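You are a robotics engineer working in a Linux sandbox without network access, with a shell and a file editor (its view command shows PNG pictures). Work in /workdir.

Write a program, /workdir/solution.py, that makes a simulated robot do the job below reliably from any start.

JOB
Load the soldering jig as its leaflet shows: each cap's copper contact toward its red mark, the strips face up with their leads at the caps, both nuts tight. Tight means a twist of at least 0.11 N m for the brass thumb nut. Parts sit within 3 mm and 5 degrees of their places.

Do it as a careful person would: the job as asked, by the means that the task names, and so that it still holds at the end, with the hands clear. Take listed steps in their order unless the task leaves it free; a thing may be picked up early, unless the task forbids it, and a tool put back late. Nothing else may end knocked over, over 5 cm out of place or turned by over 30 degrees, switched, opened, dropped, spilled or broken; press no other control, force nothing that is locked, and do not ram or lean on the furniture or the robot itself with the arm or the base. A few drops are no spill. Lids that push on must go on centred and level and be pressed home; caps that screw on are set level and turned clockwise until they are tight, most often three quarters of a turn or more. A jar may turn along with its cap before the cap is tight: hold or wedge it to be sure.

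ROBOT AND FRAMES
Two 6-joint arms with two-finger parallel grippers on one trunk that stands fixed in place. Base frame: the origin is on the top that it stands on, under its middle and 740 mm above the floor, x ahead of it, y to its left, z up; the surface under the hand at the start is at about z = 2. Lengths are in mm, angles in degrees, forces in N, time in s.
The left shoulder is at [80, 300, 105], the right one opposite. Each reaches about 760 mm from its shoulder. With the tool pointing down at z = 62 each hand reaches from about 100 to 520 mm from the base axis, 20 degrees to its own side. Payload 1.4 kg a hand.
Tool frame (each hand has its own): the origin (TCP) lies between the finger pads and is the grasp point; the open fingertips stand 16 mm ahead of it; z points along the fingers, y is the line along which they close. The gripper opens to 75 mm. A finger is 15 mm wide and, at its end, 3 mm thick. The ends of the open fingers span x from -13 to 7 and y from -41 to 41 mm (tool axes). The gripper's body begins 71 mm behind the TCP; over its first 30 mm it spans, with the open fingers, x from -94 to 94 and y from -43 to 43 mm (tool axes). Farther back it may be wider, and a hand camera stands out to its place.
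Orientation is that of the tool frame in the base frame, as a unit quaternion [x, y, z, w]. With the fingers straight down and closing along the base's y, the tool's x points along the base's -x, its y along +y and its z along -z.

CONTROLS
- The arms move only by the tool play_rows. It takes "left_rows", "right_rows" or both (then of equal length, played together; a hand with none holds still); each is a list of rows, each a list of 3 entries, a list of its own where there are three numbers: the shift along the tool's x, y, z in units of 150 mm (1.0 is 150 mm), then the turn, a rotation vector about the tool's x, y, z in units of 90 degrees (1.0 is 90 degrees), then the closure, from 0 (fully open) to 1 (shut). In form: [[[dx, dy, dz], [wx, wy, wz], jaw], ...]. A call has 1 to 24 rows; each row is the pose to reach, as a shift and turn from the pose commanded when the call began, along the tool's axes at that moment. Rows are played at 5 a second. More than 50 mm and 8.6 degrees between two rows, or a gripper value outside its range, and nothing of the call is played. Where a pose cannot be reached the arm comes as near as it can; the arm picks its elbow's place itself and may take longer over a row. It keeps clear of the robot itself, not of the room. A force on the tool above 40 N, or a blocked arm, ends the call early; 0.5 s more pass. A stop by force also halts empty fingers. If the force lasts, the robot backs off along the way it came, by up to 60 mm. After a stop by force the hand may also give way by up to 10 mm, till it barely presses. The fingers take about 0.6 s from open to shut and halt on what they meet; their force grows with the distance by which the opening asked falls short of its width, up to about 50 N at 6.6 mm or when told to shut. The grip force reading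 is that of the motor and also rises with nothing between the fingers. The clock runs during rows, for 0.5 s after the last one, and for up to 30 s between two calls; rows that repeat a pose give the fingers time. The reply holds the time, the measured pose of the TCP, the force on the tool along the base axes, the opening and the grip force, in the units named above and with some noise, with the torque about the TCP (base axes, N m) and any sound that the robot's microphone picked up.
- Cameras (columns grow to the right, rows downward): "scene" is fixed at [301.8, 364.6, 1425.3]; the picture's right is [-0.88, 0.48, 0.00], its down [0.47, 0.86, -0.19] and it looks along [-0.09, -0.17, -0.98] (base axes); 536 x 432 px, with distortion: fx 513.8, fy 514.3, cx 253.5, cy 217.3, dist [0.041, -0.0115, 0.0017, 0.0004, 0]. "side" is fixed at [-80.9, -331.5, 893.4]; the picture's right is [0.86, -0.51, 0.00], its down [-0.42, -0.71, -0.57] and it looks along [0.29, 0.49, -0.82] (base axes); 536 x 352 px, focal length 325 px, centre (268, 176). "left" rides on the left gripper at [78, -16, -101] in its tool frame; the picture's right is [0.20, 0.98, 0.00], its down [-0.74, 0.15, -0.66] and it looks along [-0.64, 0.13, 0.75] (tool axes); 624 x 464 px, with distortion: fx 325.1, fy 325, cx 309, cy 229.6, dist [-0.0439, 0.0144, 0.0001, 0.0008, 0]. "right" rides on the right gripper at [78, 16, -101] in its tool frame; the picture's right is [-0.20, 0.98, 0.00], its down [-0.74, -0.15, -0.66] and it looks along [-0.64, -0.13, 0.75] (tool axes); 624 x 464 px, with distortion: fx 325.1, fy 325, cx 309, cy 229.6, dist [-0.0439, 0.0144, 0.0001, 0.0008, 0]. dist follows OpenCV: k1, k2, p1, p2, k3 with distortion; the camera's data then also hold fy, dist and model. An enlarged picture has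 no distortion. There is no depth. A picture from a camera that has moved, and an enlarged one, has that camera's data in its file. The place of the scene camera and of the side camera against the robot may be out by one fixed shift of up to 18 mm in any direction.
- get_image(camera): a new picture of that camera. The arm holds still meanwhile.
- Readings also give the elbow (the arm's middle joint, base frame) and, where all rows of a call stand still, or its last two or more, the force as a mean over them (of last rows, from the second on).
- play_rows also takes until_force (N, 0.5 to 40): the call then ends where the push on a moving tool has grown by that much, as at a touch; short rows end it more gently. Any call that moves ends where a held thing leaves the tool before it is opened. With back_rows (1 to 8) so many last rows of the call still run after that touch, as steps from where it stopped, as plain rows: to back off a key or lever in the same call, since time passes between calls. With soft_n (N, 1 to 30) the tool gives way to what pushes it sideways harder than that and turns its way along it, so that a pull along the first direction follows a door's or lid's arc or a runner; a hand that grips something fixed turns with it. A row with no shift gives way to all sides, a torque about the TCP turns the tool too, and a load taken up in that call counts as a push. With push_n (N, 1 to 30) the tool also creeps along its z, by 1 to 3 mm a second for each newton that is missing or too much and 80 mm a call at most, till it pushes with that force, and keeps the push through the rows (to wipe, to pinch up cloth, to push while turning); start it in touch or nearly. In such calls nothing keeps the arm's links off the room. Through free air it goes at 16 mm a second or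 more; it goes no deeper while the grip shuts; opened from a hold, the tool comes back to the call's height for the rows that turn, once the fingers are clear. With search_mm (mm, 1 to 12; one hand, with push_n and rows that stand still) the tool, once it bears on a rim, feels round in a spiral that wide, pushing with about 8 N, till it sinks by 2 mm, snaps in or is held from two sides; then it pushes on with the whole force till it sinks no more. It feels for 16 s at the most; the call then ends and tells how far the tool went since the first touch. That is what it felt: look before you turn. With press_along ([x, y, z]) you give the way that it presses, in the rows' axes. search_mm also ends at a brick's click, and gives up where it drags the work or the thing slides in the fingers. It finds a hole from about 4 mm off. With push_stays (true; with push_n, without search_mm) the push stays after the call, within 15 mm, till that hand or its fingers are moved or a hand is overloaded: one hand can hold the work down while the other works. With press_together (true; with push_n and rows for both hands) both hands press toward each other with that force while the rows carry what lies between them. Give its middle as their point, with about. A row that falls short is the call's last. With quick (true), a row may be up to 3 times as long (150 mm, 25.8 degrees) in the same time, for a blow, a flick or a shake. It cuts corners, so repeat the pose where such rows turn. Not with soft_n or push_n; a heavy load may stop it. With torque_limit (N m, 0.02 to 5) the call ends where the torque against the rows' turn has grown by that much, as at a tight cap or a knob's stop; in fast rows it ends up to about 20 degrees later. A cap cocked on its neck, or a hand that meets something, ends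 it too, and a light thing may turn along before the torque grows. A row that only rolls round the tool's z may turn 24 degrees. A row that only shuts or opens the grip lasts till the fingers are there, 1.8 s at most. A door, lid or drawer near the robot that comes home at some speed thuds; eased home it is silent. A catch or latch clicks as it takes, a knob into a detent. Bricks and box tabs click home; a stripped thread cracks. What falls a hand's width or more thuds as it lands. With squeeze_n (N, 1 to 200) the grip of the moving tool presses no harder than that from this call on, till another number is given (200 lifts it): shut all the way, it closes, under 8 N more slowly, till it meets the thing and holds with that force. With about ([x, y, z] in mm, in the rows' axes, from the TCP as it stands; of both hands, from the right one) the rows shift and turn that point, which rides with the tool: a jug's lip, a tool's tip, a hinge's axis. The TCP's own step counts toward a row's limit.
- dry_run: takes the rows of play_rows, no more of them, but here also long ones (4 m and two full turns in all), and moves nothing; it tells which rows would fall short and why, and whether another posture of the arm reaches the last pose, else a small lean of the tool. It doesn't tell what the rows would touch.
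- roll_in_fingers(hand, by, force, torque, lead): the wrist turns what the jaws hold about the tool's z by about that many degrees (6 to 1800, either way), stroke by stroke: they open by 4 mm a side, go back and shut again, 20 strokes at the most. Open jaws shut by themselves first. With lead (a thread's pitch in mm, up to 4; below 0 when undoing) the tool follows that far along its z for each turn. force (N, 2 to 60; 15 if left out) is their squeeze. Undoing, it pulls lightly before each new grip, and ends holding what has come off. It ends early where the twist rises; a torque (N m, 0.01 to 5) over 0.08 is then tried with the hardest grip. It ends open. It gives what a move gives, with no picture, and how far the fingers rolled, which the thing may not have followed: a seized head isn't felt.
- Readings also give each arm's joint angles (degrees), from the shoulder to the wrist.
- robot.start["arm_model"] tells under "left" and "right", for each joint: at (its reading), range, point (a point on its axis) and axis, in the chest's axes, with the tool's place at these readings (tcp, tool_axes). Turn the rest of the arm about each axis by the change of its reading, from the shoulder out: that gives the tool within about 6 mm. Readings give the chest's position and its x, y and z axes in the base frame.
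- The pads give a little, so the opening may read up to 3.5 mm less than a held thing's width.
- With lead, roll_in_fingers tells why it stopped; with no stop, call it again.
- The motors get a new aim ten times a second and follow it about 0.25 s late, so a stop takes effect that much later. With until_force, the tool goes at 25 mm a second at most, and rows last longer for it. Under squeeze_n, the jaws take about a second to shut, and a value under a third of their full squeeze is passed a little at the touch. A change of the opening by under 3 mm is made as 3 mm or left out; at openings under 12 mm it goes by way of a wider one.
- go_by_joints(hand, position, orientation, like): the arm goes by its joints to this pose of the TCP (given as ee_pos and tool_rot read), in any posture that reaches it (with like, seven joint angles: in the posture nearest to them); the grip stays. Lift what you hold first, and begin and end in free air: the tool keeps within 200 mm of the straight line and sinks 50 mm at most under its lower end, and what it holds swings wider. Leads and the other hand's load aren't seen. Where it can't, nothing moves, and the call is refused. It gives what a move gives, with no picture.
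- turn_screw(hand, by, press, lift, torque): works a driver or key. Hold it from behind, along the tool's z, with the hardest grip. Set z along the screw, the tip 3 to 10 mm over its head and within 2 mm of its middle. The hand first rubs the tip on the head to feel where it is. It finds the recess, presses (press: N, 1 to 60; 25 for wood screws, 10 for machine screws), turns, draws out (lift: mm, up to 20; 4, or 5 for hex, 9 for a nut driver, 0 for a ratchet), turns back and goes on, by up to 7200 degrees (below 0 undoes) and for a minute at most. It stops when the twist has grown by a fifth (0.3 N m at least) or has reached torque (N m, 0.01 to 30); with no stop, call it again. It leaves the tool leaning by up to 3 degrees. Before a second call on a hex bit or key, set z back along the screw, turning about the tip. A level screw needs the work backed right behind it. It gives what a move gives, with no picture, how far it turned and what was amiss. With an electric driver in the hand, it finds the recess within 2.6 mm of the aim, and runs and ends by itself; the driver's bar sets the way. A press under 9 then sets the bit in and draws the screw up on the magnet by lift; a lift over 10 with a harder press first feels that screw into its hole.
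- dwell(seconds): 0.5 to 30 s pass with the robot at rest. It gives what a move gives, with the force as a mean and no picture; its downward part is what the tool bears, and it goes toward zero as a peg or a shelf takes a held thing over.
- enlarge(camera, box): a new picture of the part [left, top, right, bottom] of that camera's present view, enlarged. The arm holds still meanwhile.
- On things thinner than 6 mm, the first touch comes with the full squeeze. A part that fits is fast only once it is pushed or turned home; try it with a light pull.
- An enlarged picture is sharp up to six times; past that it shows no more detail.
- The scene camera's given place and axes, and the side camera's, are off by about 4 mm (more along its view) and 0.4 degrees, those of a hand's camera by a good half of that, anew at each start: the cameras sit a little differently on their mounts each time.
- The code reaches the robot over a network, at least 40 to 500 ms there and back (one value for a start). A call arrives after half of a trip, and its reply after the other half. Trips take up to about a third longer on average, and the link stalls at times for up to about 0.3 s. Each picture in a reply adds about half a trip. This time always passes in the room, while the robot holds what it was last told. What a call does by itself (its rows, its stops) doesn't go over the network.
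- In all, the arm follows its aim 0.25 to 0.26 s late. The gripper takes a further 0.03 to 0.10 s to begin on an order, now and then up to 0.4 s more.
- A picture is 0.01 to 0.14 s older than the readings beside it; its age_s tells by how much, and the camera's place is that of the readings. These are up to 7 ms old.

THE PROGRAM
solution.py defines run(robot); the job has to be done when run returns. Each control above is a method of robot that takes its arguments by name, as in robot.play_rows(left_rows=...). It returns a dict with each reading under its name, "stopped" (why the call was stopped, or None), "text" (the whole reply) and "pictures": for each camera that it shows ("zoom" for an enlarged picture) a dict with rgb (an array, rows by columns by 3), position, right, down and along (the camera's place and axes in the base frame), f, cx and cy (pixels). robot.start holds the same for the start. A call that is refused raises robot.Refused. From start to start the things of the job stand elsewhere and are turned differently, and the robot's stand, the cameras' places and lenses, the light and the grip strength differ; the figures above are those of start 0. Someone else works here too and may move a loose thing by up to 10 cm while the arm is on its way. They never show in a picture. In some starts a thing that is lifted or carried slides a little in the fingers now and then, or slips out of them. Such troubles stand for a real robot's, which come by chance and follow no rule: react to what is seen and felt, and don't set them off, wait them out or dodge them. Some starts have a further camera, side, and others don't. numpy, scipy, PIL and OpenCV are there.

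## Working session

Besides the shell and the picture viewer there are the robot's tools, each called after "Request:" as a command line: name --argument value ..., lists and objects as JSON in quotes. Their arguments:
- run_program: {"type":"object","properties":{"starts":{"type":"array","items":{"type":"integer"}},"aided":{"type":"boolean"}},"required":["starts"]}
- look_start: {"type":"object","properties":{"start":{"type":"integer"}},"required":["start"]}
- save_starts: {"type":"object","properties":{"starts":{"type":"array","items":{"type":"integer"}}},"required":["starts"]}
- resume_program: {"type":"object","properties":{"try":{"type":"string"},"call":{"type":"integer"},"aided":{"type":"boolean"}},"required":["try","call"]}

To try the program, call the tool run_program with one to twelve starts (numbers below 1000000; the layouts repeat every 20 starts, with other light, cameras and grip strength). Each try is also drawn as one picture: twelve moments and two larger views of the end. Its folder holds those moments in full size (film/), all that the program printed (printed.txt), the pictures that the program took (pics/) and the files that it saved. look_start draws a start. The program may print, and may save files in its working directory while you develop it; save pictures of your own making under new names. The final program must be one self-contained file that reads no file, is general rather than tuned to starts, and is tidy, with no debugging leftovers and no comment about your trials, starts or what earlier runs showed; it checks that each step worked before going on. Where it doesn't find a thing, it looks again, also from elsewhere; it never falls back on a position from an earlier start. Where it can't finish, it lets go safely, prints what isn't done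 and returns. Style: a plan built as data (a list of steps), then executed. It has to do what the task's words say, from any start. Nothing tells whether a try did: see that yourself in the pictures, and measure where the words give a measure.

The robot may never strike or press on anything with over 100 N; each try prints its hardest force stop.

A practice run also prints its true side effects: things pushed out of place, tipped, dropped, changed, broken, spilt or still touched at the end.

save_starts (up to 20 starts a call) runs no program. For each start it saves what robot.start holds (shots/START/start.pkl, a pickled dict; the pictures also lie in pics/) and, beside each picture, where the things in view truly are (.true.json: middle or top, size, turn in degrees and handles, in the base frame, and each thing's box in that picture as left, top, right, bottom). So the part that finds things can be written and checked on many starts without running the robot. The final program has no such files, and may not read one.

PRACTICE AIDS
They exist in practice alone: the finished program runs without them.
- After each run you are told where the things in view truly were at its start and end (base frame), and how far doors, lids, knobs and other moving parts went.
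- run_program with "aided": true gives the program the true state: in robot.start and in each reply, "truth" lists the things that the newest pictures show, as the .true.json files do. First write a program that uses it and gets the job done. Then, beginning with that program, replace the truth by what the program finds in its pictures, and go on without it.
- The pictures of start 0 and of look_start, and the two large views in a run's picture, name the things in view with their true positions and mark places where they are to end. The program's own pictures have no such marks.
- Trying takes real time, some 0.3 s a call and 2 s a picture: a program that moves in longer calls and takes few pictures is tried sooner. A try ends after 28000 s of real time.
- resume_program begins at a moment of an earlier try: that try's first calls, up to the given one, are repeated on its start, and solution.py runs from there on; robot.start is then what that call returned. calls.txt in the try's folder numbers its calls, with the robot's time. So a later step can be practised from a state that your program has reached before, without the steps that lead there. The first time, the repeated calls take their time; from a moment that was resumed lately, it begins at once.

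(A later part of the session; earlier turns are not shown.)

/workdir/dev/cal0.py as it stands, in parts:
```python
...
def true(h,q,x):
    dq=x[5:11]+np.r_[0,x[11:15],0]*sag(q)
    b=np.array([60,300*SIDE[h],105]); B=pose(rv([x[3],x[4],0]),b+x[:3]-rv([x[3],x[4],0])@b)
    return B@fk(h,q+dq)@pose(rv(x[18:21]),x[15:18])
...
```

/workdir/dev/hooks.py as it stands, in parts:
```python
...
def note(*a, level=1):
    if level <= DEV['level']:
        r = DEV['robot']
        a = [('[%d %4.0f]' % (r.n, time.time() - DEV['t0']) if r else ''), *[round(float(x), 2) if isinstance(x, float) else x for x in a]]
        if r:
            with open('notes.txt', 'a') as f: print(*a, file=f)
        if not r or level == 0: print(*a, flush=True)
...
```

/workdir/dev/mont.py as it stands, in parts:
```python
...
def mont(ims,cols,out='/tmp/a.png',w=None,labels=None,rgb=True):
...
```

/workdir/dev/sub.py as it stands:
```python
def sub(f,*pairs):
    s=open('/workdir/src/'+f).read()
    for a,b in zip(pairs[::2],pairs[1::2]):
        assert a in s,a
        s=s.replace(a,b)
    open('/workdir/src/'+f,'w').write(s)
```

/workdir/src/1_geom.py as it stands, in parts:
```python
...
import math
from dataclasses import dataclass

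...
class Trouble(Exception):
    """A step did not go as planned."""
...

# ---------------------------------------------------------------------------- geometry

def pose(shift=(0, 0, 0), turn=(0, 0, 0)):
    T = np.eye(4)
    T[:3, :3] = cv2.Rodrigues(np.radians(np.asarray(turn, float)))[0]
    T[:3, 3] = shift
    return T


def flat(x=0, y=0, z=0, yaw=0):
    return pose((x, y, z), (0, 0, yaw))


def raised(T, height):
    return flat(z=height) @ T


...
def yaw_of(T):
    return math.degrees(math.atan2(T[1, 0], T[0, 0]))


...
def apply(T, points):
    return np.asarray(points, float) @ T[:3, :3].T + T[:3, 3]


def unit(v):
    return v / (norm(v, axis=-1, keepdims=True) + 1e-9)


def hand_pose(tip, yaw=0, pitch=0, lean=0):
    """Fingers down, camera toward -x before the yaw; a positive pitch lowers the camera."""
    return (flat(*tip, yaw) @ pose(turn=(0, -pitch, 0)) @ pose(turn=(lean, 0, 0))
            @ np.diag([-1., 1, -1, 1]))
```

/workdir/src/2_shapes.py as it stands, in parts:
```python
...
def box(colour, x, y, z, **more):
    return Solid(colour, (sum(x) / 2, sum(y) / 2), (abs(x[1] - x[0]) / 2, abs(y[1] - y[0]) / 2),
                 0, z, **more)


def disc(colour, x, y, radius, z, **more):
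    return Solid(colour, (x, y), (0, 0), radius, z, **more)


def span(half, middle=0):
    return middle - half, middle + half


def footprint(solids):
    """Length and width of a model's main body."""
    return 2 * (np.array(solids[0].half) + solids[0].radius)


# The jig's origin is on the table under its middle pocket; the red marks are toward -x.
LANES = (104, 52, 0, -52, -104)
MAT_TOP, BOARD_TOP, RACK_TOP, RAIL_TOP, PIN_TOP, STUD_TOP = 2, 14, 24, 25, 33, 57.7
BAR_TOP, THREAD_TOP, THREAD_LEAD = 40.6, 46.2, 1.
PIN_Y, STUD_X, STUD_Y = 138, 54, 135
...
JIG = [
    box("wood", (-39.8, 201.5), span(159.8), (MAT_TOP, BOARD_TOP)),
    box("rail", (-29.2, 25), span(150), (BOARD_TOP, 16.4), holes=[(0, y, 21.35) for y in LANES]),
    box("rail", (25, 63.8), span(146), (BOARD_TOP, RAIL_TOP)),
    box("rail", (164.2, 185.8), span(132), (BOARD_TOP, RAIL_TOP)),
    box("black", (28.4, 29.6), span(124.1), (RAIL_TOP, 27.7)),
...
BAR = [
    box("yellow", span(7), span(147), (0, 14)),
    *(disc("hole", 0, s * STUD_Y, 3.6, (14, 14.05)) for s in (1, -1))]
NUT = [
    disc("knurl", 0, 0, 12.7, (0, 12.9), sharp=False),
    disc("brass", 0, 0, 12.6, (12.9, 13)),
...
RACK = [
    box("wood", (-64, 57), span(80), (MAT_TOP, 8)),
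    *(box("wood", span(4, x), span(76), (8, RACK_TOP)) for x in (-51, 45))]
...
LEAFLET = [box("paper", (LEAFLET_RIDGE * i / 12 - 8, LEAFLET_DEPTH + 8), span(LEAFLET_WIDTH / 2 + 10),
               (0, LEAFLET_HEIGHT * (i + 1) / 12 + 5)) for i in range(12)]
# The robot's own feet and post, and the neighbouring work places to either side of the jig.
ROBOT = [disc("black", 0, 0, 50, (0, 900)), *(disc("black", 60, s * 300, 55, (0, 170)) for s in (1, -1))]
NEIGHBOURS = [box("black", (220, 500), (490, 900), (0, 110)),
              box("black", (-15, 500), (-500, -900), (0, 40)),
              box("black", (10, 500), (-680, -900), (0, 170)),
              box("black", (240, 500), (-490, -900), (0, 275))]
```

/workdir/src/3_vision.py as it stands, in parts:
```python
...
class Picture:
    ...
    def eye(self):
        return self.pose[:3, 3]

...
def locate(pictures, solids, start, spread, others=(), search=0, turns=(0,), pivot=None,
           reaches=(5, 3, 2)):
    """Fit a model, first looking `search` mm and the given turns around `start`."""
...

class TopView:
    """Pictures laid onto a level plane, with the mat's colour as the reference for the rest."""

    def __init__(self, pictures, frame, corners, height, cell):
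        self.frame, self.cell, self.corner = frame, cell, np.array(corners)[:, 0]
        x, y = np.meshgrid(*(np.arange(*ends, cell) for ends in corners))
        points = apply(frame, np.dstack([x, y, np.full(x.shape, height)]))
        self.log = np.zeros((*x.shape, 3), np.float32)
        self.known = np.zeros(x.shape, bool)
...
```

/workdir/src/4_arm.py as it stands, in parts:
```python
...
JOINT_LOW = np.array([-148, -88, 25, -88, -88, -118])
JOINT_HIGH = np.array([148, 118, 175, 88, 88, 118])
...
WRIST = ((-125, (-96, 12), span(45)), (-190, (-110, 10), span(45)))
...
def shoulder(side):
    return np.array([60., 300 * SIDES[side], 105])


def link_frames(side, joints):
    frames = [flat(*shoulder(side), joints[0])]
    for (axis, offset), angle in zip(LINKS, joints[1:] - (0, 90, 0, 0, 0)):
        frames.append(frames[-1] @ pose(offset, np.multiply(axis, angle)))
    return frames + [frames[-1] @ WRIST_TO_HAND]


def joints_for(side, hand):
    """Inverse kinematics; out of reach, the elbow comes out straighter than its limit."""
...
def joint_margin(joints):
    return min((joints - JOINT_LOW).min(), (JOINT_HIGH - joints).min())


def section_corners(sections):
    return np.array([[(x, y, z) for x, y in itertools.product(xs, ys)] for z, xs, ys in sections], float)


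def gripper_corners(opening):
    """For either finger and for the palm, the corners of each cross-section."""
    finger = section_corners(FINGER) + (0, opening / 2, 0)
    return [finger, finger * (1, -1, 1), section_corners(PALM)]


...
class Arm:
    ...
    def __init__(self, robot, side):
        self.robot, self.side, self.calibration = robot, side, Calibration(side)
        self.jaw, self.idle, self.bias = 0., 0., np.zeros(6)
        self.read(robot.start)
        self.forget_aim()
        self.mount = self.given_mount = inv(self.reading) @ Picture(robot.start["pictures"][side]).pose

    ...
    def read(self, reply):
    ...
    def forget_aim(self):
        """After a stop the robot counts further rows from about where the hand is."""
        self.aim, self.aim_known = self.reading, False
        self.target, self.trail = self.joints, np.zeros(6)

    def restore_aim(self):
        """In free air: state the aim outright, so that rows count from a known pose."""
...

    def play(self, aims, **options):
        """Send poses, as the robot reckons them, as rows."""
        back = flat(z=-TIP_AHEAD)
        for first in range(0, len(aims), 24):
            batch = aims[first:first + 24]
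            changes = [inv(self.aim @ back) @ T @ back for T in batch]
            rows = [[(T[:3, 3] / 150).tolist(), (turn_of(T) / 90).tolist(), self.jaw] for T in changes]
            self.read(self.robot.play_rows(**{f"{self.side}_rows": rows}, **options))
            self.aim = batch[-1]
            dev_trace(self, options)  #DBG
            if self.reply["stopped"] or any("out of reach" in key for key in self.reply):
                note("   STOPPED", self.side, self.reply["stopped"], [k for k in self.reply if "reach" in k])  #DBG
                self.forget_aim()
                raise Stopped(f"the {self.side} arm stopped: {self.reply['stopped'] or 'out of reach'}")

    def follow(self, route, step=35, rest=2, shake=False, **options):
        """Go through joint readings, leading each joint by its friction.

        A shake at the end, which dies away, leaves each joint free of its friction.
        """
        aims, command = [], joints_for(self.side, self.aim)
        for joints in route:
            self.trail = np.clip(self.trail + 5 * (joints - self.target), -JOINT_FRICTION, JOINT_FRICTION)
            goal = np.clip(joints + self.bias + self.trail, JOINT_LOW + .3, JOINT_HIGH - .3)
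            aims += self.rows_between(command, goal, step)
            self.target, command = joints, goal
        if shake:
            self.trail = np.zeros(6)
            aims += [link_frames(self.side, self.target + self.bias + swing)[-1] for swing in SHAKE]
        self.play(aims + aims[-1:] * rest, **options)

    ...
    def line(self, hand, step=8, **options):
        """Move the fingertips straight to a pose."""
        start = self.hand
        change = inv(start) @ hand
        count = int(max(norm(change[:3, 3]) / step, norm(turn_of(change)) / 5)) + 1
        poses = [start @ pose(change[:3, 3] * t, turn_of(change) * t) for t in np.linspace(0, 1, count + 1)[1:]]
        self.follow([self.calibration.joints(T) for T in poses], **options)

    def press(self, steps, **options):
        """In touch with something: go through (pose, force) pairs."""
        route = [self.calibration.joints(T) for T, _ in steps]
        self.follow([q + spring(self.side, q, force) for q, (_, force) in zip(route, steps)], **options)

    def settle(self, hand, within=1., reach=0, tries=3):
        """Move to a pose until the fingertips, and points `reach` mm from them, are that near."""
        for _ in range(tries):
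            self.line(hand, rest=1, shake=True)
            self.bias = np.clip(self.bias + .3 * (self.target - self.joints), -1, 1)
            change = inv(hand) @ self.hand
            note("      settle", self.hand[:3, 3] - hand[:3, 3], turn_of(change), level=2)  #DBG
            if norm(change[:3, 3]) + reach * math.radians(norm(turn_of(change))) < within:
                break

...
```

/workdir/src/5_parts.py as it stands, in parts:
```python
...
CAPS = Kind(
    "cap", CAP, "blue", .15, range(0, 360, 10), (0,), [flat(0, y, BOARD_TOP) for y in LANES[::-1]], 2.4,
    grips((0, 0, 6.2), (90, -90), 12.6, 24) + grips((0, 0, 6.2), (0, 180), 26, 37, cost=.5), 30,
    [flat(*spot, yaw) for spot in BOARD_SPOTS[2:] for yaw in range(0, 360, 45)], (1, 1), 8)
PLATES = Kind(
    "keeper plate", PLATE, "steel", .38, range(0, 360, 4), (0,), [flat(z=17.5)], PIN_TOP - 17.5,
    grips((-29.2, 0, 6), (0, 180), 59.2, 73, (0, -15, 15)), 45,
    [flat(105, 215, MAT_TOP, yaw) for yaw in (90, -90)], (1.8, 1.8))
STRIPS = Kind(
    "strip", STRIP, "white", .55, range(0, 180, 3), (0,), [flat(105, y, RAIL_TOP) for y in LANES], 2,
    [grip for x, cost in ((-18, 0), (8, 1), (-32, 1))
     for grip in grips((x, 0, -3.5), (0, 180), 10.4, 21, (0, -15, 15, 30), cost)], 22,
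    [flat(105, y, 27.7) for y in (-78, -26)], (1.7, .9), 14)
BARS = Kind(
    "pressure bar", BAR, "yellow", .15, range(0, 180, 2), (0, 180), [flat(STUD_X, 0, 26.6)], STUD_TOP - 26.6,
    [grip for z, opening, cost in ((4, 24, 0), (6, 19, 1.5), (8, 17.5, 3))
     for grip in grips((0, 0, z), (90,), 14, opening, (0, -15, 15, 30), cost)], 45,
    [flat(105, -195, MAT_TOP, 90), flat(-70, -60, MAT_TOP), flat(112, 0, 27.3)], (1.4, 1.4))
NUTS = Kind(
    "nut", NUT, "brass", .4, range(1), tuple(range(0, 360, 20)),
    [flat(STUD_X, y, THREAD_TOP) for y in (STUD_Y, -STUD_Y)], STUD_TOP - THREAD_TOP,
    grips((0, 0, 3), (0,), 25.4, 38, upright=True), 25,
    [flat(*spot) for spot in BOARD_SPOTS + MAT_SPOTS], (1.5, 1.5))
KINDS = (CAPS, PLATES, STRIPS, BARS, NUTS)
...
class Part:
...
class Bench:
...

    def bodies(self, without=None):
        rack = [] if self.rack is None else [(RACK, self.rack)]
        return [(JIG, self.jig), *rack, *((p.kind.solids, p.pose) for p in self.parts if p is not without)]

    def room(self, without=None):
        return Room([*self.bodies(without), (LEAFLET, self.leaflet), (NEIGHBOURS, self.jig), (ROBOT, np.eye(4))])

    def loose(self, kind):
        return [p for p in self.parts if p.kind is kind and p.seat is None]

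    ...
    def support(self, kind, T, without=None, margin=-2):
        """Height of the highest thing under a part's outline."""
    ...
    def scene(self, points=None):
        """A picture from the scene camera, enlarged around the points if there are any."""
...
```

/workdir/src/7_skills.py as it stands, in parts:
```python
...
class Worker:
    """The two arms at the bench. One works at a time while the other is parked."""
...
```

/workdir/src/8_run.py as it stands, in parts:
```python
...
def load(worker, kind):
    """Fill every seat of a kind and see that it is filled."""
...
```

```bash
cd /workdir && cp -r src src_old2 && python3 - <<'E'
exec(open('dev/sub.py').read())
sub('1_geom.py','''# ---------------------------------------------------------------------------- geometry

''','''# ---------------------------------------------------------------------------- geometry

UP = np.array([0., 0, 1])


''')
sub('2_shapes.py',
'''LANES = (104, 52, 0, -52, -104)
''','''LANE_PITCH = 52
LANES = [LANE_PITCH * i for i in (2, 1, 0, -1, -2)]
''',
'''    *(disc("hole", 0, s * STUD_Y, 3.6, (14, 14.05)) for s in (1, -1))]
''','''    *(disc("hole", 0, s * STUD_Y, 3.6, (14, 14.05)) for s in (1, -1))]
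BAR_HOLES = [replace(BAR[0], sharp=False), *BAR[1:]]
''',
'''# The robot's own feet and post, and the neighbouring work places to either side of the jig.''',
'''# Keep-out zones: the robot's own post and feet, and all that stands beyond the jig's mat.''',
'''NEIGHBOURS = [box("black", (220, 500), (490, 900), (0, 110)),
              box("black", (-15, 500), (-500, -900), (0, 40)),
              box("black", (10, 500), (-680, -900), (0, 170)),
              box("black", (240, 500), (-490, -900), (0, 275))]
''','''NEIGHBOURS = [
    box("black", (195, 500), (483, 900), (0, 102)),
    box("black", (-15, 500), (-500, -900), (0, 40)),
    box("black", (10, 500), (-680, -900), (0, 170)),
    box("black", (240, 500), (-490, -900), (0, 275)),
    box("black", (470, 600), span(900), (0, 900))]
''')
sub('1_geom.py','from dataclasses import dataclass','from dataclasses import dataclass, replace')
sub('3_vision.py','''class TopView:''','''def best_lane(pictures, solids, fit, spread, others, pivot=None):
    """A row of holes also fits one hole off, so try the neighbouring places too."""
    shifted = [locate(pictures, solids, fit.pose @ flat(y=y), spread, others, pivot=pivot, reaches=(8, 5, 3, 2))
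               for y in span(LANE_PITCH)]
    return max(fit, *(f for f in shifted if f.matched > fit.matched / 2), fit, key=lambda f: f.share)


class TopView:''')
sub('4_arm.py',
'''        self.jaw, self.idle, self.bias = 0., 0., np.zeros(6)
''','''        self.jaw, self.idle, self.bias = 0., 0., np.zeros(6)
''',
'''        """After a stop the robot counts further rows from about where the hand is."""''',
'''        """After a stop of either arm, rows count from about where the hand is."""''',
'''        aims, command = [], joints_for(self.side, self.aim)
        for joints in route:
''','''        if min(map(joint_margin, route)) < -.5:
            raise Trouble(f"a pose is out of the {self.side} arm's reach")
        aims, command = [], joints_for(self.side, self.aim)
        for joints in route:
''',
'''    def press(self, steps, **options):''','''    def lift(self, height, step=6):
        """Raise the hand, drawing it toward the shoulder as far as its reach demands."""
        inward = unit((shoulder(self.side) - self.hand[:3, 3]) * (1, 1, 0))
        goals = [pose(height * UP + way * inward) @ self.hand for way in range(0, 60, 4)]
        self.line(max(goals, key=lambda T: min(joint_margin(self.calibration.joints(T)), .5)), step)

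    def press(self, steps, **options):''',
'''np.clip(self.bias + .3 * (self.target - self.joints), -1, 1)''','''np.clip(self.bias + .3 * (self.target - self.joints), -.5, .5)''',
'''    def play(self, aims, **options):''','''    def set_out(self):
        """Before a long move: drop what held only at the last place."""
        self.calibration.local, self.bias = np.eye(4), np.zeros(6)
        self.restore_aim()

    def play(self, aims, **options):''')
E
cat > src/6_plan.py <<'E'
# ---------------------------------------------------------------------------- planning

DETOUR_COST = 6     # of putting a part down for a new grip


class Room:
    """Solids to keep clear of."""

    def __init__(self, bodies):
        self.table = np.array([(*apply(T, (*s.centre, 0))[:2], math.radians(yaw_of(T)), *s.half, s.radius,
                                *np.add(s.z, T[2, 3])) for solids, T in bodies for s in solids])

    def gap(self, cloud):
        """The least distance from balls (x, y, z, radius) to any solid or to the table."""
        x, y, yaw, half_x, half_y, radius, low, high = self.table[self.table[:, 7] > cloud[:, 2].min() - 30].T
        dx, dy, z = cloud[:, :1] - x, cloud[:, 1:2] - y, cloud[:, 2:3]
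        along = abs(dx * np.cos(yaw) + dy * np.sin(yaw)) - half_x
        across = abs(dy * np.cos(yaw) - dx * np.sin(yaw)) - half_y
        side = np.hypot(along.clip(0), across.clip(0)) + np.maximum(along, across).clip(max=0) - radius
        level = np.maximum(low - z, z - high)
        distance = np.hypot(side.clip(0), level.clip(0)) + np.maximum(side, level).clip(max=0)
        return (np.minimum(distance.min(1), cloud[:, 2] - MAT_TOP) - cloud[:, 3]).min()


def skin(sections, spacing, radius):
    """Balls over the sides of a body that is given by the corners of its cross-sections."""
    balls = []
    for near, far in zip(sections, sections[1:]):
        step = spacing(near[0, 2])
        for corners in np.linspace(near, far, int(abs(far[0, 2] - near[0, 2]) / step) + 2):
            for i, j in ((0, 1), (1, 3), (3, 2), (2, 0)):
                count = int(norm(corners[i] - corners[j]) / step) + 1
                balls += [(*p, radius(p[2])) for p in np.linspace(corners[i], corners[j], count, False)]
    return balls


@functools.cache
def hand_cloud(opening):
    """The hand as balls; the farther from the fingertips, the more room they ask for."""
    camera = [(78, y, -117, 32) for y in (-16, 16)] + [(40, 0, -140, 25)]
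    return np.array(camera + [
        ball for sections in (*gripper_corners(opening), section_corners(WRIST))
        for ball in skin(sections, lambda z: 6 + min(-z, 80) / 4, lambda z: np.interp(-z, (15, 85), (0, 7)))])


@functools.cache
def part_cloud(kind):
    corners = kind.corners(10 if kind is STRIPS else 0).reshape(4, 2, 3).transpose(1, 0, 2)
    return np.array(skin(corners, lambda z: 14, lambda z: 0))


def arm_cloud(arm, joints, opening, load=None):
    """The hand, the forearm and a load (kind, pose in the hand) as balls in the world."""
    def placed(T, cloud):
        return np.c_[apply(T, cloud[:, :3]), cloud[:, 3]]

    hand, frames = arm.calibration.hand(joints), link_frames(arm.side, joints)
    elbow, wrist, roll = (frames[i][:3, 3] for i in (2, 3, 4))
    links = np.vstack([np.linspace(elbow, wrist, 6)[2:], [roll]])
    clouds = [placed(hand, hand_cloud(opening)), np.c_[links, np.full(len(links), 55)]]
    if load:
        clouds.append(placed(hand @ load[1], part_cloud(load[0])))
    return np.vstack(clouds)


def strain(arm, hand, opening, room, above=24):
    """A cost that grows as the hand nears the arm's limits or other things, there and above."""
    joints = [arm.calibration.joints(raised(hand, height)) for height in (0, above)]
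    margin = min(map(joint_margin, joints))
    if margin < 2:
        return np.inf
    gap = min(room.gap(arm_cloud(arm, q, opening)) for q in joints)
    return np.inf if gap < .2 else max(0, 12 - margin) / 4 + max(0, 3 - gap)


def tipped(kind, goal, lead, angle, back=0, above=0):
    """A part at its seat with the edge toward `lead` lowest, just clear of the floor."""
    rise = footprint(kind.solids)[1] / 2 * math.sin(math.radians(angle)) + .3
    turned = pose(goal[:3, 3] - back * lead + (rise + above) * UP, angle * np.cross(UP, lead))
    return turned @ flat(yaw=yaw_of(goal))


def best_tip(arm, kind, goal, grip, room):
    """The cost, lead and angle of the easiest way to tip a part toward one of the fingers."""
    across = unit((goal @ grip.hand)[:3, 1] * (1, 1, 0))
    return min(((strain(arm, tipped(kind, goal, lead, kind.tip * share, 1.8) @ grip.hand, grip.width, room, 8)
                 + 6 * (1 - share), lead, kind.tip * share)
                for lead in (across, -across) for share in (1, .6, .3)), key=lambda way: way[0])


@dataclass
class Move:
    """One carry of a part: by which arm and grip, from which of its alike poses, to where."""
    cost: float
    part: Part
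    arm: Arm
    grip: Grip
    origin: np.ndarray
    goal: np.ndarray
    final: bool
    hold: np.ndarray = None     # the part's pose in the hand, while it is held

    def hand_at(self, T):
        return T @ inv(self.hold)


def best_move(bench, arms, seat, parts, failures=()):
    """The cheapest carry of one of the parts to a seat, or the first of two by way of a rest."""
    kind = parts[0].kind
    goal = bench.jig @ kind.seats[seat]
    ways = [(arm, grip) for arm in arms for grip in kind.grips]

    def costs(T, room, above=24):
        return np.array([[strain(arm, T @ flat(yaw=turn) @ grip.hand, grip.opening, room, above)
                          for turn in kind.alike] for arm, grip in ways])

    def taking(part):
        """A way that has failed at this place before costs more."""
        near = [f for f in failures if norm((f.origin - part.pose)[:2, 3]) < 15]
        return costs(part.pose, bench.room(part)) + [
            [sum(2 + 2 * (f.grip is grip) for f in near if f.arm is arm)] for arm, grip in ways]

    def seating(room):
        table = costs(goal, room, max(24, kind.entry + 5))
        for row, (arm, grip) in zip(table, ways):
            if not grip.seats:
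                row[:] = np.inf
            elif kind.tip and row.min() < np.inf:
                row += best_tip(arm, kind, goal, grip, room)[0]
        return table

    def carry(part, start, end, place):
        total = start.min(1) + end.min(1) + [grip.cost for _, grip in ways]
        i = total.argmin()
        origin, place = (T @ flat(yaw=kind.alike[c[i].argmin()]) for T, c in ((part.pose, start), (place, end)))
        return Move(total[i], part, *ways[i], origin, place, end is there)

    there, here = seating(bench.room(*parts)), [taking(part) for part in parts]
    moves = [carry(part, start, there, goal) for part, start in zip(parts, here)]
    for spot in (bench.jig @ T for T in kind.spots):
        if min(move.cost for move in moves) <= DETOUR_COST:
            break
        movable = [(part, start) for part, start in zip(parts, here)
                   if bench.support(kind, spot, part, 4) < spot[2, 3] + .5
                   and norm((spot - part.pose)[:2, 3]) > 10]
        if movable:
            between = costs(spot, bench.room(*(part for part, _ in movable if len(movable) == 1)))
            onward = carry(parts[0], between, there, goal).cost + DETOUR_COST
            for part, start in movable:
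                move = carry(part, start, between, spot)
                moves.append(replace(move, cost=move.cost + onward))
    best = min(moves, key=lambda move: move.cost)
    if best.cost == np.inf:
        raise Trouble(f"no {kind.name} can be brought to its place")
    return best


def route_to(arm, goal, room, opening, load=None, heights=(45, 65, 85, 110, 140)):
    """Joint readings that lead up, across and down to a pose, as low as is clear."""
    def lifted(T, height):
        return raised(T, max(0, height - T[2, 3]))

    def drawn_in(T, radius):
        outward = T[:2, 3] - shoulder(arm.side)[:2]
        return flat(*unit(outward) * min(0, radius - norm(outward))) @ T

    def within_limits(T):
        return np.clip(arm.calibration.joints(arm.within_reach(T)), JOINT_LOW + 1, JOINT_HIGH - 1)

    best, start = (-np.inf, None), arm.hand
    for radius, height in itertools.product((None, 330, 240), heights):
        over = [lifted(start, height), lifted(goal, height)]
        if radius:
            over[1:1] = [drawn_in(T, radius) for T in over]
        route, gap = [within_limits(T) for T in over], np.inf
        for q in (q for a, b in zip(route, route[1:]) for q in np.linspace(a, b, int(abs(b - a).max() / 4) + 2)):
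            gap = min(gap, room.gap(arm_cloud(arm, q, opening, load)))
            if gap <= best[0]:
                break
        if gap > best[0]:
            best = gap, route
        if gap > 14:
            break
    note("    route", float(best[0]), radius, height, level=2)  #DBG
    if best[0] < 1:
        raise Trouble(f"the {arm.side} arm has no clear way")
    return [*best[1], within_limits(goal)]


E
python3 - <<'E'
exec(open('/workdir/dev/sub.py').read())
sub('4_arm.py','''    def lift(self, height, step=6):
        """Raise the hand, drawing it toward the shoulder as far as its reach demands."""
        inward = unit((shoulder(self.side) - self.hand[:3, 3]) * (1, 1, 0))
        goals = [pose(height * UP + way * inward) @ self.hand for way in range(0, 60, 4)]
        self.line(max(goals, key=lambda T: min(joint_margin(self.calibration.joints(T)), .5)), step)
''','''    def within_reach(self, hand):
        """The pose, drawn toward the shoulder as far as the arm's reach demands."""
        inward = unit((shoulder(self.side) - hand[:3, 3]) * (1, 1, 0))
        poses = (pose(way * inward) @ hand for way in range(0, 120, 3))
        return next((T for T in poses if joint_margin(self.calibration.joints(T)) > 1), hand)

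    def lift(self, height, step=6):
        self.line(self.within_reach(raised(self.hand, height)), step)
''')
sub('5_parts.py','''    def bodies(self, without=None):
        rack = [] if self.rack is None else [(RACK, self.rack)]
        return [(JIG, self.jig), *rack, *((p.kind.solids, p.pose) for p in self.parts if p is not without)]

    def room(self, without=None):
        return Room([*self.bodies(without), (LEAFLET, self.leaflet), (NEIGHBOURS, self.jig), (ROBOT, np.eye(4))])
''','''    def bodies(self, *without):
        rack = [] if self.rack is None else [(RACK, self.rack)]
        return [(JIG, self.jig), *rack, *((p.kind.solids, p.pose) for p in self.parts if p not in without)]

    def room(self, *without):
        return Room([*self.bodies(*without), (LEAFLET, self.leaflet), (NEIGHBOURS, self.jig), (ROBOT, np.eye(4))])
''')
E
cat > dev/plantest.py <<'E'
exec(open('dev/load.py').read())
class R: pass
def bench_of(s):
    r=R(); r.start=pickle.load(open(f'shots/{s}/start.pkl','rb')); w=Worker(r); b=w.bench
    th={}
    for f in glob.glob(f'shots/{s}/pics/*.true.json'):
        for t in json.load(open(f))['things']: th[(t['name'],tuple(t['centre']))]=t
    th=list(th.values()); st=[t['centre'] for t in th if 'strip' in t['name']]
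    b.jig=flat(st[0][0]-53.5,max(c[1] for c in st)+254); b.rack=b.jig@flat(68,-316); b.leaflet=b.jig@flat(280,0)
    for t in th:
        n,c,y=t['name'],t['centre'],t['yaw']
        if 'switch cap' in n: b.parts.append(Part(CAPS,flat(*c[:2],2,y+180)))
        if 'strip' in n: b.parts.append(Part(STRIPS,flat(c[0]+14.5,c[1],24,0)))
        if 'plate' in n: b.parts.append(Part(PLATES,flat(*c[:2],2,y+90)@flat(7,0)))
        if 'bar' in n: b.parts.append(Part(BARS,flat(*c[:2],2,y+90)))
        if 'nut' in n: b.parts.append(Part(NUTS,flat(*c[:2],2,0)))
        if 'jig leaflet' in n: b.leaflet=flat(*c[:2],0,y+90)@flat(-96.5)
    return w
if __name__=='__main__':
  for s in map(int,sys.argv[1:]):
    w=bench_of(s); b=w.bench; o=[]; t0=time.time()
    for k in KINDS:
        for i in range(len(k.seats)):
            for leg in range(3):
                L=b.loose(k)
                if not L: break
                try: m=best_move(b,w.arms,i,L)
                except Trouble:
                    o.append('!!%s%s'%(k.name.split()[-1],[apply(inv(b.jig),p.pose[:3,3])[:2].round().tolist() for p in L])); L[0].pose=b.jig@k.seats[i]; L[0].seat=i; break
                p=m.part; pitch=90-np.degrees(np.arccos(m.grip.hand[2,0])); g=''
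                a=m.arm; a.joints=a.calibration.joints(raised(m.origin@m.grip.hand,15))
                try: route_to(a,raised(m.goal@m.grip.hand,k.entry+16),b.room(p),round(m.grip.width),(k,inv(m.grip.hand)))
                except Trouble: g='NOWAY'
                o.append('%s%s%.0f/p%d%s%s'%(k.name.split()[-1][0],m.arm.side[0].upper(),m.cost,round(-pitch),'' if m.final else '>',g)); p.pose=m.goal
                if m.final: p.seat=i; break
    print(s,b.jig[:2,3],*o,'%.0fs'%(time.time()-t0),flush=True)
E
export OPENBLAS_NUM_THREADS=1; (python3 dev/plantest.py 0 1 2 3 4 5 6 7 8 9 > /tmp/p1 2>&1 &  python3 dev/plantest.py 10 11 12 13 14 15 16 17 18 19 > /tmp/p2 2>&1; wait); cat /tmp/p1 /tmp/p2
```

```text
0 [205.5 140. ] cL0/p0 cL0/p0 cL0/p0 cL0/p0 cL2/p0 pL0/p0 sL2/p0 sL3/p15 sR4/p15 sR2/p0 sR0/p0 bL0/p0 nL1/p0 nR1/p0 8s
1 [255.5 -10. ] cL2/p-15 cL0/p0 cL0/p0 cL0/p0 cL0/p0 pL0/p0 sR2/p15 sR2/p0 sR0/p0 sR0/p0 sR0/p0 bR2/p0 nR9/p0> nL1/p0 nR2/p0 12s
2 [255.5 190. ] cL0/p0 cL0/p0 cL0/p0 cL0/p0 !!cap[[306.0, 308.0]] pL0/p0 sL1/p0 sL2/p15 sL3/p15 sL6/p30 sR2/p15 bR6/p0> bL0/p0 nR7/p0> nL0/p0 nR10/p15> nL0/p0 18s
3 [255.5 140. ] cL0/p0 cL0/p0 cL0/p0 cL0/p0 cL2/p15 pL0/p0 sL2/p15 sL6/p30 sR6/p30 sR2/p15 sR1/p0 bL2/p15 nR7/p0> nL0/p0 nR12/p-30> nL0/p0 17s
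4 [205.5 140. ] cL0/p0 cL0/p0 cL0/p0 cL0/p0 cL0/p0 pL0/p0 sL2/p0 sL3/p15 sR4/p15 sR2/p0 sR0/p0 bL0/p0 nR7/p0> nL0/p0 nR0/p0 14s
5 [256.5 -10. ] cL2/p-15 cL0/p0 cL0/p0 cL0/p0 cL4/p-15 pL0/p0 sR2/p15 sR2/p0 sR0/p0 sR0/p0 sR0/p0 bR0/p0 nR9/p0> nL1/p0 nR14/p30> nR0/p0 17s
6 [255.5 190. ] cL0/p0 cL0/p0 cL0/p0 cL0/p0 cL2/p15 pL0/p0 sL1/p0 sL2/p15 sL3/p15 sL6/p30 sR2/p15 bL0/p0 nL2/p0 nR1/p0 8s
7 [255.5 -10. ] cL2/p-15 cL0/p0 cL0/p0 cL0/p0 cL0/p0 pL0/p0 sR2/p15 sR2/p0 sR0/p0 sR0/p0 sR0/p0 bR2/p0 nR12/p15> nL1/p0 !!nut[[304.0, -236.0]] 17s
8 [205.5 140. ] cL0/p0 cL0/p0 cL0/p0 cL0/p0 cL8/p30 pL0/p0 sL2/p0 sL3/p15 sR4/p15 sR2/p0 sR0/p0 bL0/p0 nR7/p0> nL0/p0 nR14/p30> nL0/p0 21s
9 [255.5 140. ] cL0/p0 cL0/p0 cL0/p0 cL0/p0 cL2/p0 pL0/p0 sL2/p15 sL6/p30 sR6/p30 sR2/p15 sR1/p0 bL2/p0 nR7/p0> nL0/p0 nR1/p0 13s
10 [255.5  90. ] cL0/p0 cL0/p0 cL0/p0 cL2/p-15 cL0/p0 pL0/p0 sR6/p0> sL0/p0 sR6/p30 sR2/p15 sR1/p0 sR0/p0 bL7/p15 nR7/p0> nL0/p0 nR1/p0 13s
11 [255.5 -10. ] cL2/p-15 cL0/p0 cL1/p0 cL3/p15 cL5/p-15 pL0/p0 sR2/p15 sR2/p0 sR0/p0 sR0/p0 sR0/p0 bR0/p0 nR9/p0> nL1/p0 nR0/p0 13s
12 [255.5  90. ] cL0/p0 cL0/p0 cL0/p0 cL0/p0 cL0/p0 pL0/p0 sR6/p0> sL0/p0 sR6/p30 sR2/p15 sR1/p0 sR0/p0 bL2/p15 nR7/p0> nL0/p0 nR10/p-15> nR0/p0 17s
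13 [205.5 140. ] cL0/p0 cL0/p0 cL0/p0 cL0/p0 cL5/p15 pL0/p0 sL2/p0 sL3/p15 sR4/p15 sR2/p0 sR0/p0 bL2/p15 nL1/p0 nR0/p0 8s
14 [255.5  40. ] cL0/p0 cL0/p0 cL0/p0 cL2/p-15 cL12/p30> cL0/p0 pL0/p0 sR6/p0> sL0/p0 sR2/p15 sR1/p0 sR0/p0 sR0/p0 bR2/p0 nR9/p0> nL1/p0 nR12/p-30> nR0/p0 22s
15 [255.5 140. ] cL0/p0 cL0/p0 cL0/p0 cL0/p0 cL1/p0 pL0/p0 sL2/p15 sL6/p30 sR6/p30 sR2/p15 sR1/p0 bL2/p0 nR7/p0> nL0/p0 nR13/p-30> nL0/p0 17s
16 [255.5  90. ] cL0/p0 cL0/p0 cL0/p0 cL0/p0 cL0/p0 pL0/p0 sR6/p0> sL0/p0 sR6/p30 sR2/p15 sR1/p0 sR0/p0 bR2/p15 nR7/p0> nL0/p0 nR10/p-15> nR0/p0 19s
17 [255.5  90. ] cL0/p0 cL0/p0 cL0/p0 cL0/p0 cL2/p0 pL0/p0 sR6/p0> sL0/p0 sR6/p30 sR2/p15 sR1/p0 sR0/p0 !!bar[[246.0, -135.0]] nR7/p0> nL0/p0 nR0/p0 14s
18 [255.5 -10. ] cL2/p-15 cL0/p0 cL0/p0 cL2/p15 cL3/p0 pL0/p0 sR2/p15 sR2/p0 sR0/p0 sR0/p0 sR0/p0 bR0/p0 nR9/p0> nL1/p0 nR0/p0 14s
19 [256.5  40. ] cL0/p0 cL0/p0 cL0/p0 cL0/p0 pL0/p0 sR7/p0> sL0/p0 sR2/p15 sR2/p0 sR0/p0 sR0/p0 bR2/p0 nR9/p0> nL1/p0 nR0/p0 13s
```

```bash
cd /workdir && export OPENBLAS_NUM_THREADS=1; python3 - <<'E'
exec(open('dev/plantest.py').read().split("if __name__")[0])
ims=[]
for s in (2,7,17):
    st=pickle.load(open(f'shots/{s}/start.pkl','rb'))
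    for cam in ('scene','side'):
        ims.append(cv2.resize(br(st['pictures'][cam]['rgb'],1.15),None,fx=1.3,fy=1.3,interpolation=cv2.INTER_CUBIC) if cam in st['pictures'] else ims[-1]*0)
    for f in glob.glob(f'shots/{s}/pics/*scene.true.json'):
        print(s,[(t['name'][-6:],t['centre'][:2],t['yaw']) for t in json.load(open(f))['things'] if 'strip' not in t['name']])
mont(ims[::2]+ims[1::2],3,w=660)
E
```

```text
2 [('ch cap', [198.0, 478.0], -90.0), ('ch cap', [193.0, 611.0], -39.0), ('ch cap', [393.0, 508.0], -172.0), ('ch cap', [271.0, 588.0], 13.0), ('ch cap', [561.0, 498.0], -151.0), (' plate', [384.0, 418.0], 0.0), ('re bar', [291.0, -233.0], -1.0), ('mb nut', [470.0, -136.0], 91.0), ('mb nut', [553.0, -162.0], -32.0), ('p tray', [315.0, -370.0], -87.0), ('lector', [325.0, -530.0], -90.0)]
7 [('ch cap', [251.0, 300.0], -176.0), ('ch cap', [202.0, 372.0], -77.0), ('ch cap', [317.0, 316.0], 180.0), ('ch cap', [324.0, 400.0], -89.0), ('ch cap', [396.0, 316.0], -40.0), (' plate', [359.0, 202.0], 1.0), ('re bar', [361.0, -186.0], -2.0), ('mb nut', [560.0, -246.0], 58.0), ('mb nut', [576.0, -361.0], -82.0), ('p tray', [315.0, -570.0], -87.0), ('spares', [580.0, 580.0], -87.0)]
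17 [('ch cap', [251.0, 391.0], -156.0), ('ch cap', [244.0, 461.0], 140.0), ('ch cap', [321.0, 412.0], 174.0), ('ch cap', [480.0, 436.0], 75.0), ('ch cap', [401.0, 382.0], 123.0), (' plate', [286.0, 283.0], 3.0), ('re bar', [502.0, -45.0], -89.0), ('mb nut', [378.0, -124.0], 99.0), ('mb nut', [481.0, -234.0], -79.0), ('p tray', [315.0, -470.0], -87.0), ('eaflet', [626.0, 98.0], -89.0)]
```

View /tmp/a.png

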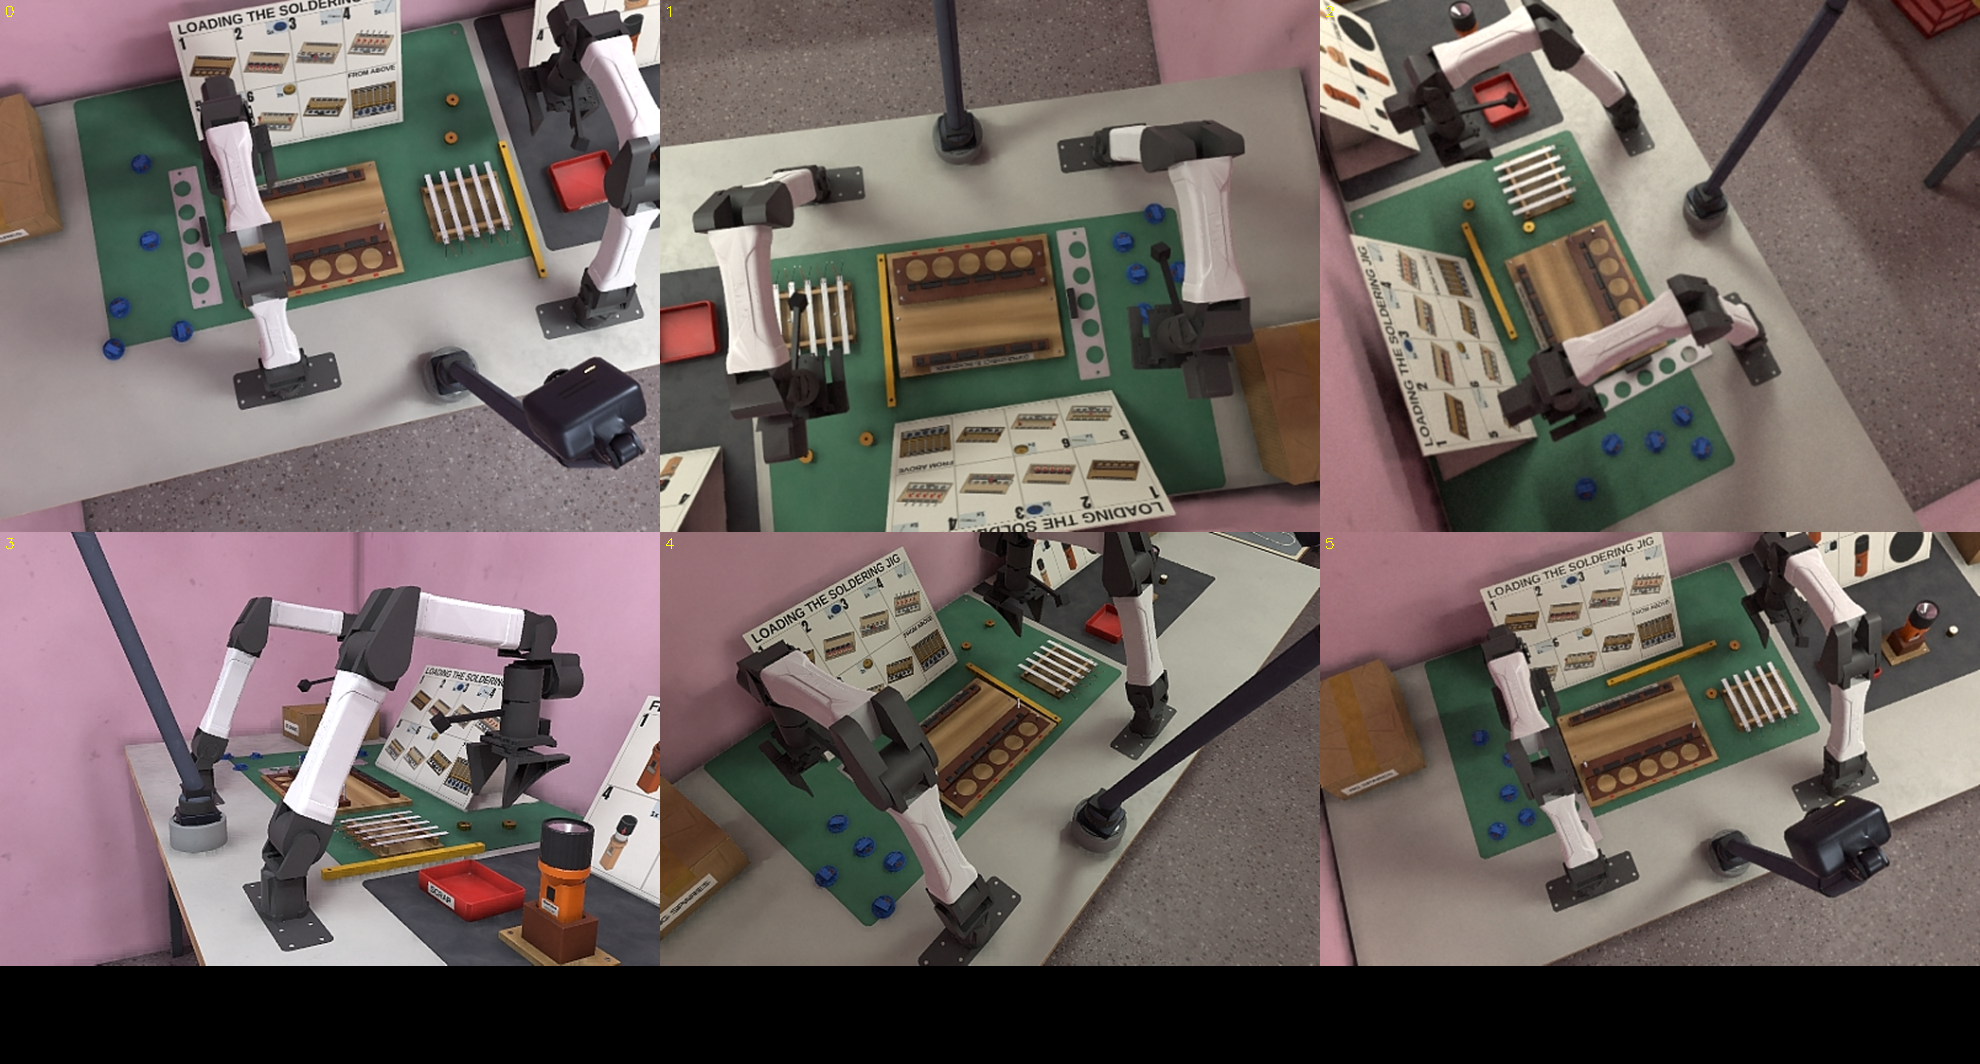

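```bash
cd /workdir && export OPENBLAS_NUM_THREADS=1; python3 - <<'E'
exec(open('dev/plantest.py').read().split("if __name__")[0])
def scan(s,kind,xy,side,tips,yaws,op,others=True):
    w=bench_of(s); b=w.bench; a=w.arms[side]
    p=min(b.loose(kind),key=lambda p:norm(p.pose[:2,3]-xy)); room=b.room(*b.loose(kind)); res=[]
    for tip in tips:
     for yaw in yaws:
      for pitch in range(-45,46,15):
        for lean in (-24,-16,-8,0,8,16,24):
            H=p.pose@hand_pose(np.add(tip,(0,0,4*abs(math.sin(math.radians(pitch)))+op/2*abs(math.sin(math.radians(lean)))*0)),yaw,pitch,lean)
            qs=[a.calibration.joints(raised(H,h)) for h in (0,24)]
            m=min(map(joint_margin,qs)); g=min(room.gap(arm_cloud(a,q,op)) for q in qs)
            if (m>2 and g>.2) or (lean==0 and kind is CAPS and pitch>=15 and yaw==0): res.append((abs(pitch)/2+abs(lean),tip,yaw,pitch,lean,round(m,1),round(g,1)))
    print(s,kind.name,yaw_of(p.pose),b.leaflet[:2,3]); 
    for r in sorted(res)[:12]: print('   ',r[1:])
scan(2,CAPS,(561,498),0,[(0,0,6.2)],(0,180),37)
scan(2,CAPS,(561,498),0,[(0,0,6.2)],(90,-90),24)
scan(7,NUTS,(560,-246),1,[(0,0,3),(0,0,6)],range(0,360,20),38)
scan(17,BARS,(502,-45),1,[(0,y,4) for y in (0,-35,35,-70,70)],(90,-90),24)
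E
```

```text
2 cap 29.000000000000004 [535.5 190. ]
    ((0, 0, 6.2), 0, 15, 0, np.float64(-11.2), np.float64(0.2))
    ((0, 0, 6.2), 0, 30, 0, np.float64(41.2), np.float64(-1.2))
    ((0, 0, 6.2), 0, 45, 0, np.float64(68.4), np.float64(-0.9))
    ((0, 0, 6.2), 0, 30, -8, np.float64(43.0), np.float64(2.5))
    ((0, 0, 6.2), 0, 45, -8, np.float64(69.6), np.float64(2.2))
2 cap 29.000000000000004 [535.5 190. ]
    ((0, 0, 6.2), 90, -15, -8, np.float64(10.8), np.float64(3.4))
    ((0, 0, 6.2), -90, 30, 8, np.float64(8.1), np.float64(3.3))
    ((0, 0, 6.2), 90, -30, -8, np.float64(13.6), np.float64(3.2))
    ((0, 0, 6.2), -90, 15, 16, np.float64(30.3), np.float64(1.5))
    ((0, 0, 6.2), 90, -15, -16, np.float64(25.9), np.float64(1.4))
    ((0, 0, 6.2), -90, 45, 8, np.float64(12.2), np.float64(2.2))
    ((0, 0, 6.2), -90, 30, 16, np.float64(34.2), np.float64(1.5))
    ((0, 0, 6.2), 90, -30, -16, np.float64(26.2), np.float64(1.4))
7 nut 0.0 [535.5 -10. ]
    ((0, 0, 6), 280, -15, 8, np.float64(13.5), np.float64(0.5))
    ((0, 0, 3), 60, 45, 0, np.float64(48.6), np.float64(0.8))
    ((0, 0, 3), 80, 45, 0, np.float64(17.7), np.float64(1.4))
    ((0, 0, 6), 60, 45, 0, np.float64(48.2), np.float64(0.8))
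    ((0, 0, 6), 80, 45, 0, np.float64(17.0), np.float64(4.4))
    ((0, 0, 6), 60, 45, 8, np.float64(31.1), np.float64(2.0))
    ((0, 0, 6), 80, 45, -8, np.float64(37.7), np.float64(2.0))
17 pressure bar 1.0 [529.51  96.32]
    ((0, -70, 4), -90, -30, 0, np.float64(20.9), np.float64(2.8))
    ((0, -70, 4), -90, -15, 8, np.float64(13.9), np.float64(0.7))
    ((0, -70, 4), 90, 15, -8, np.float64(29.8), np.float64(0.5))
    ((0, -70, 4), -90, -30, -8, np.float64(11.4), np.float64(1.0))
    ((0, -70, 4), -90, -30, 8, np.float64(16.0), np.float64(1.0))
    ((0, -70, 4), 90, 30, -8, np.float64(39.3), np.float64(0.5))
```

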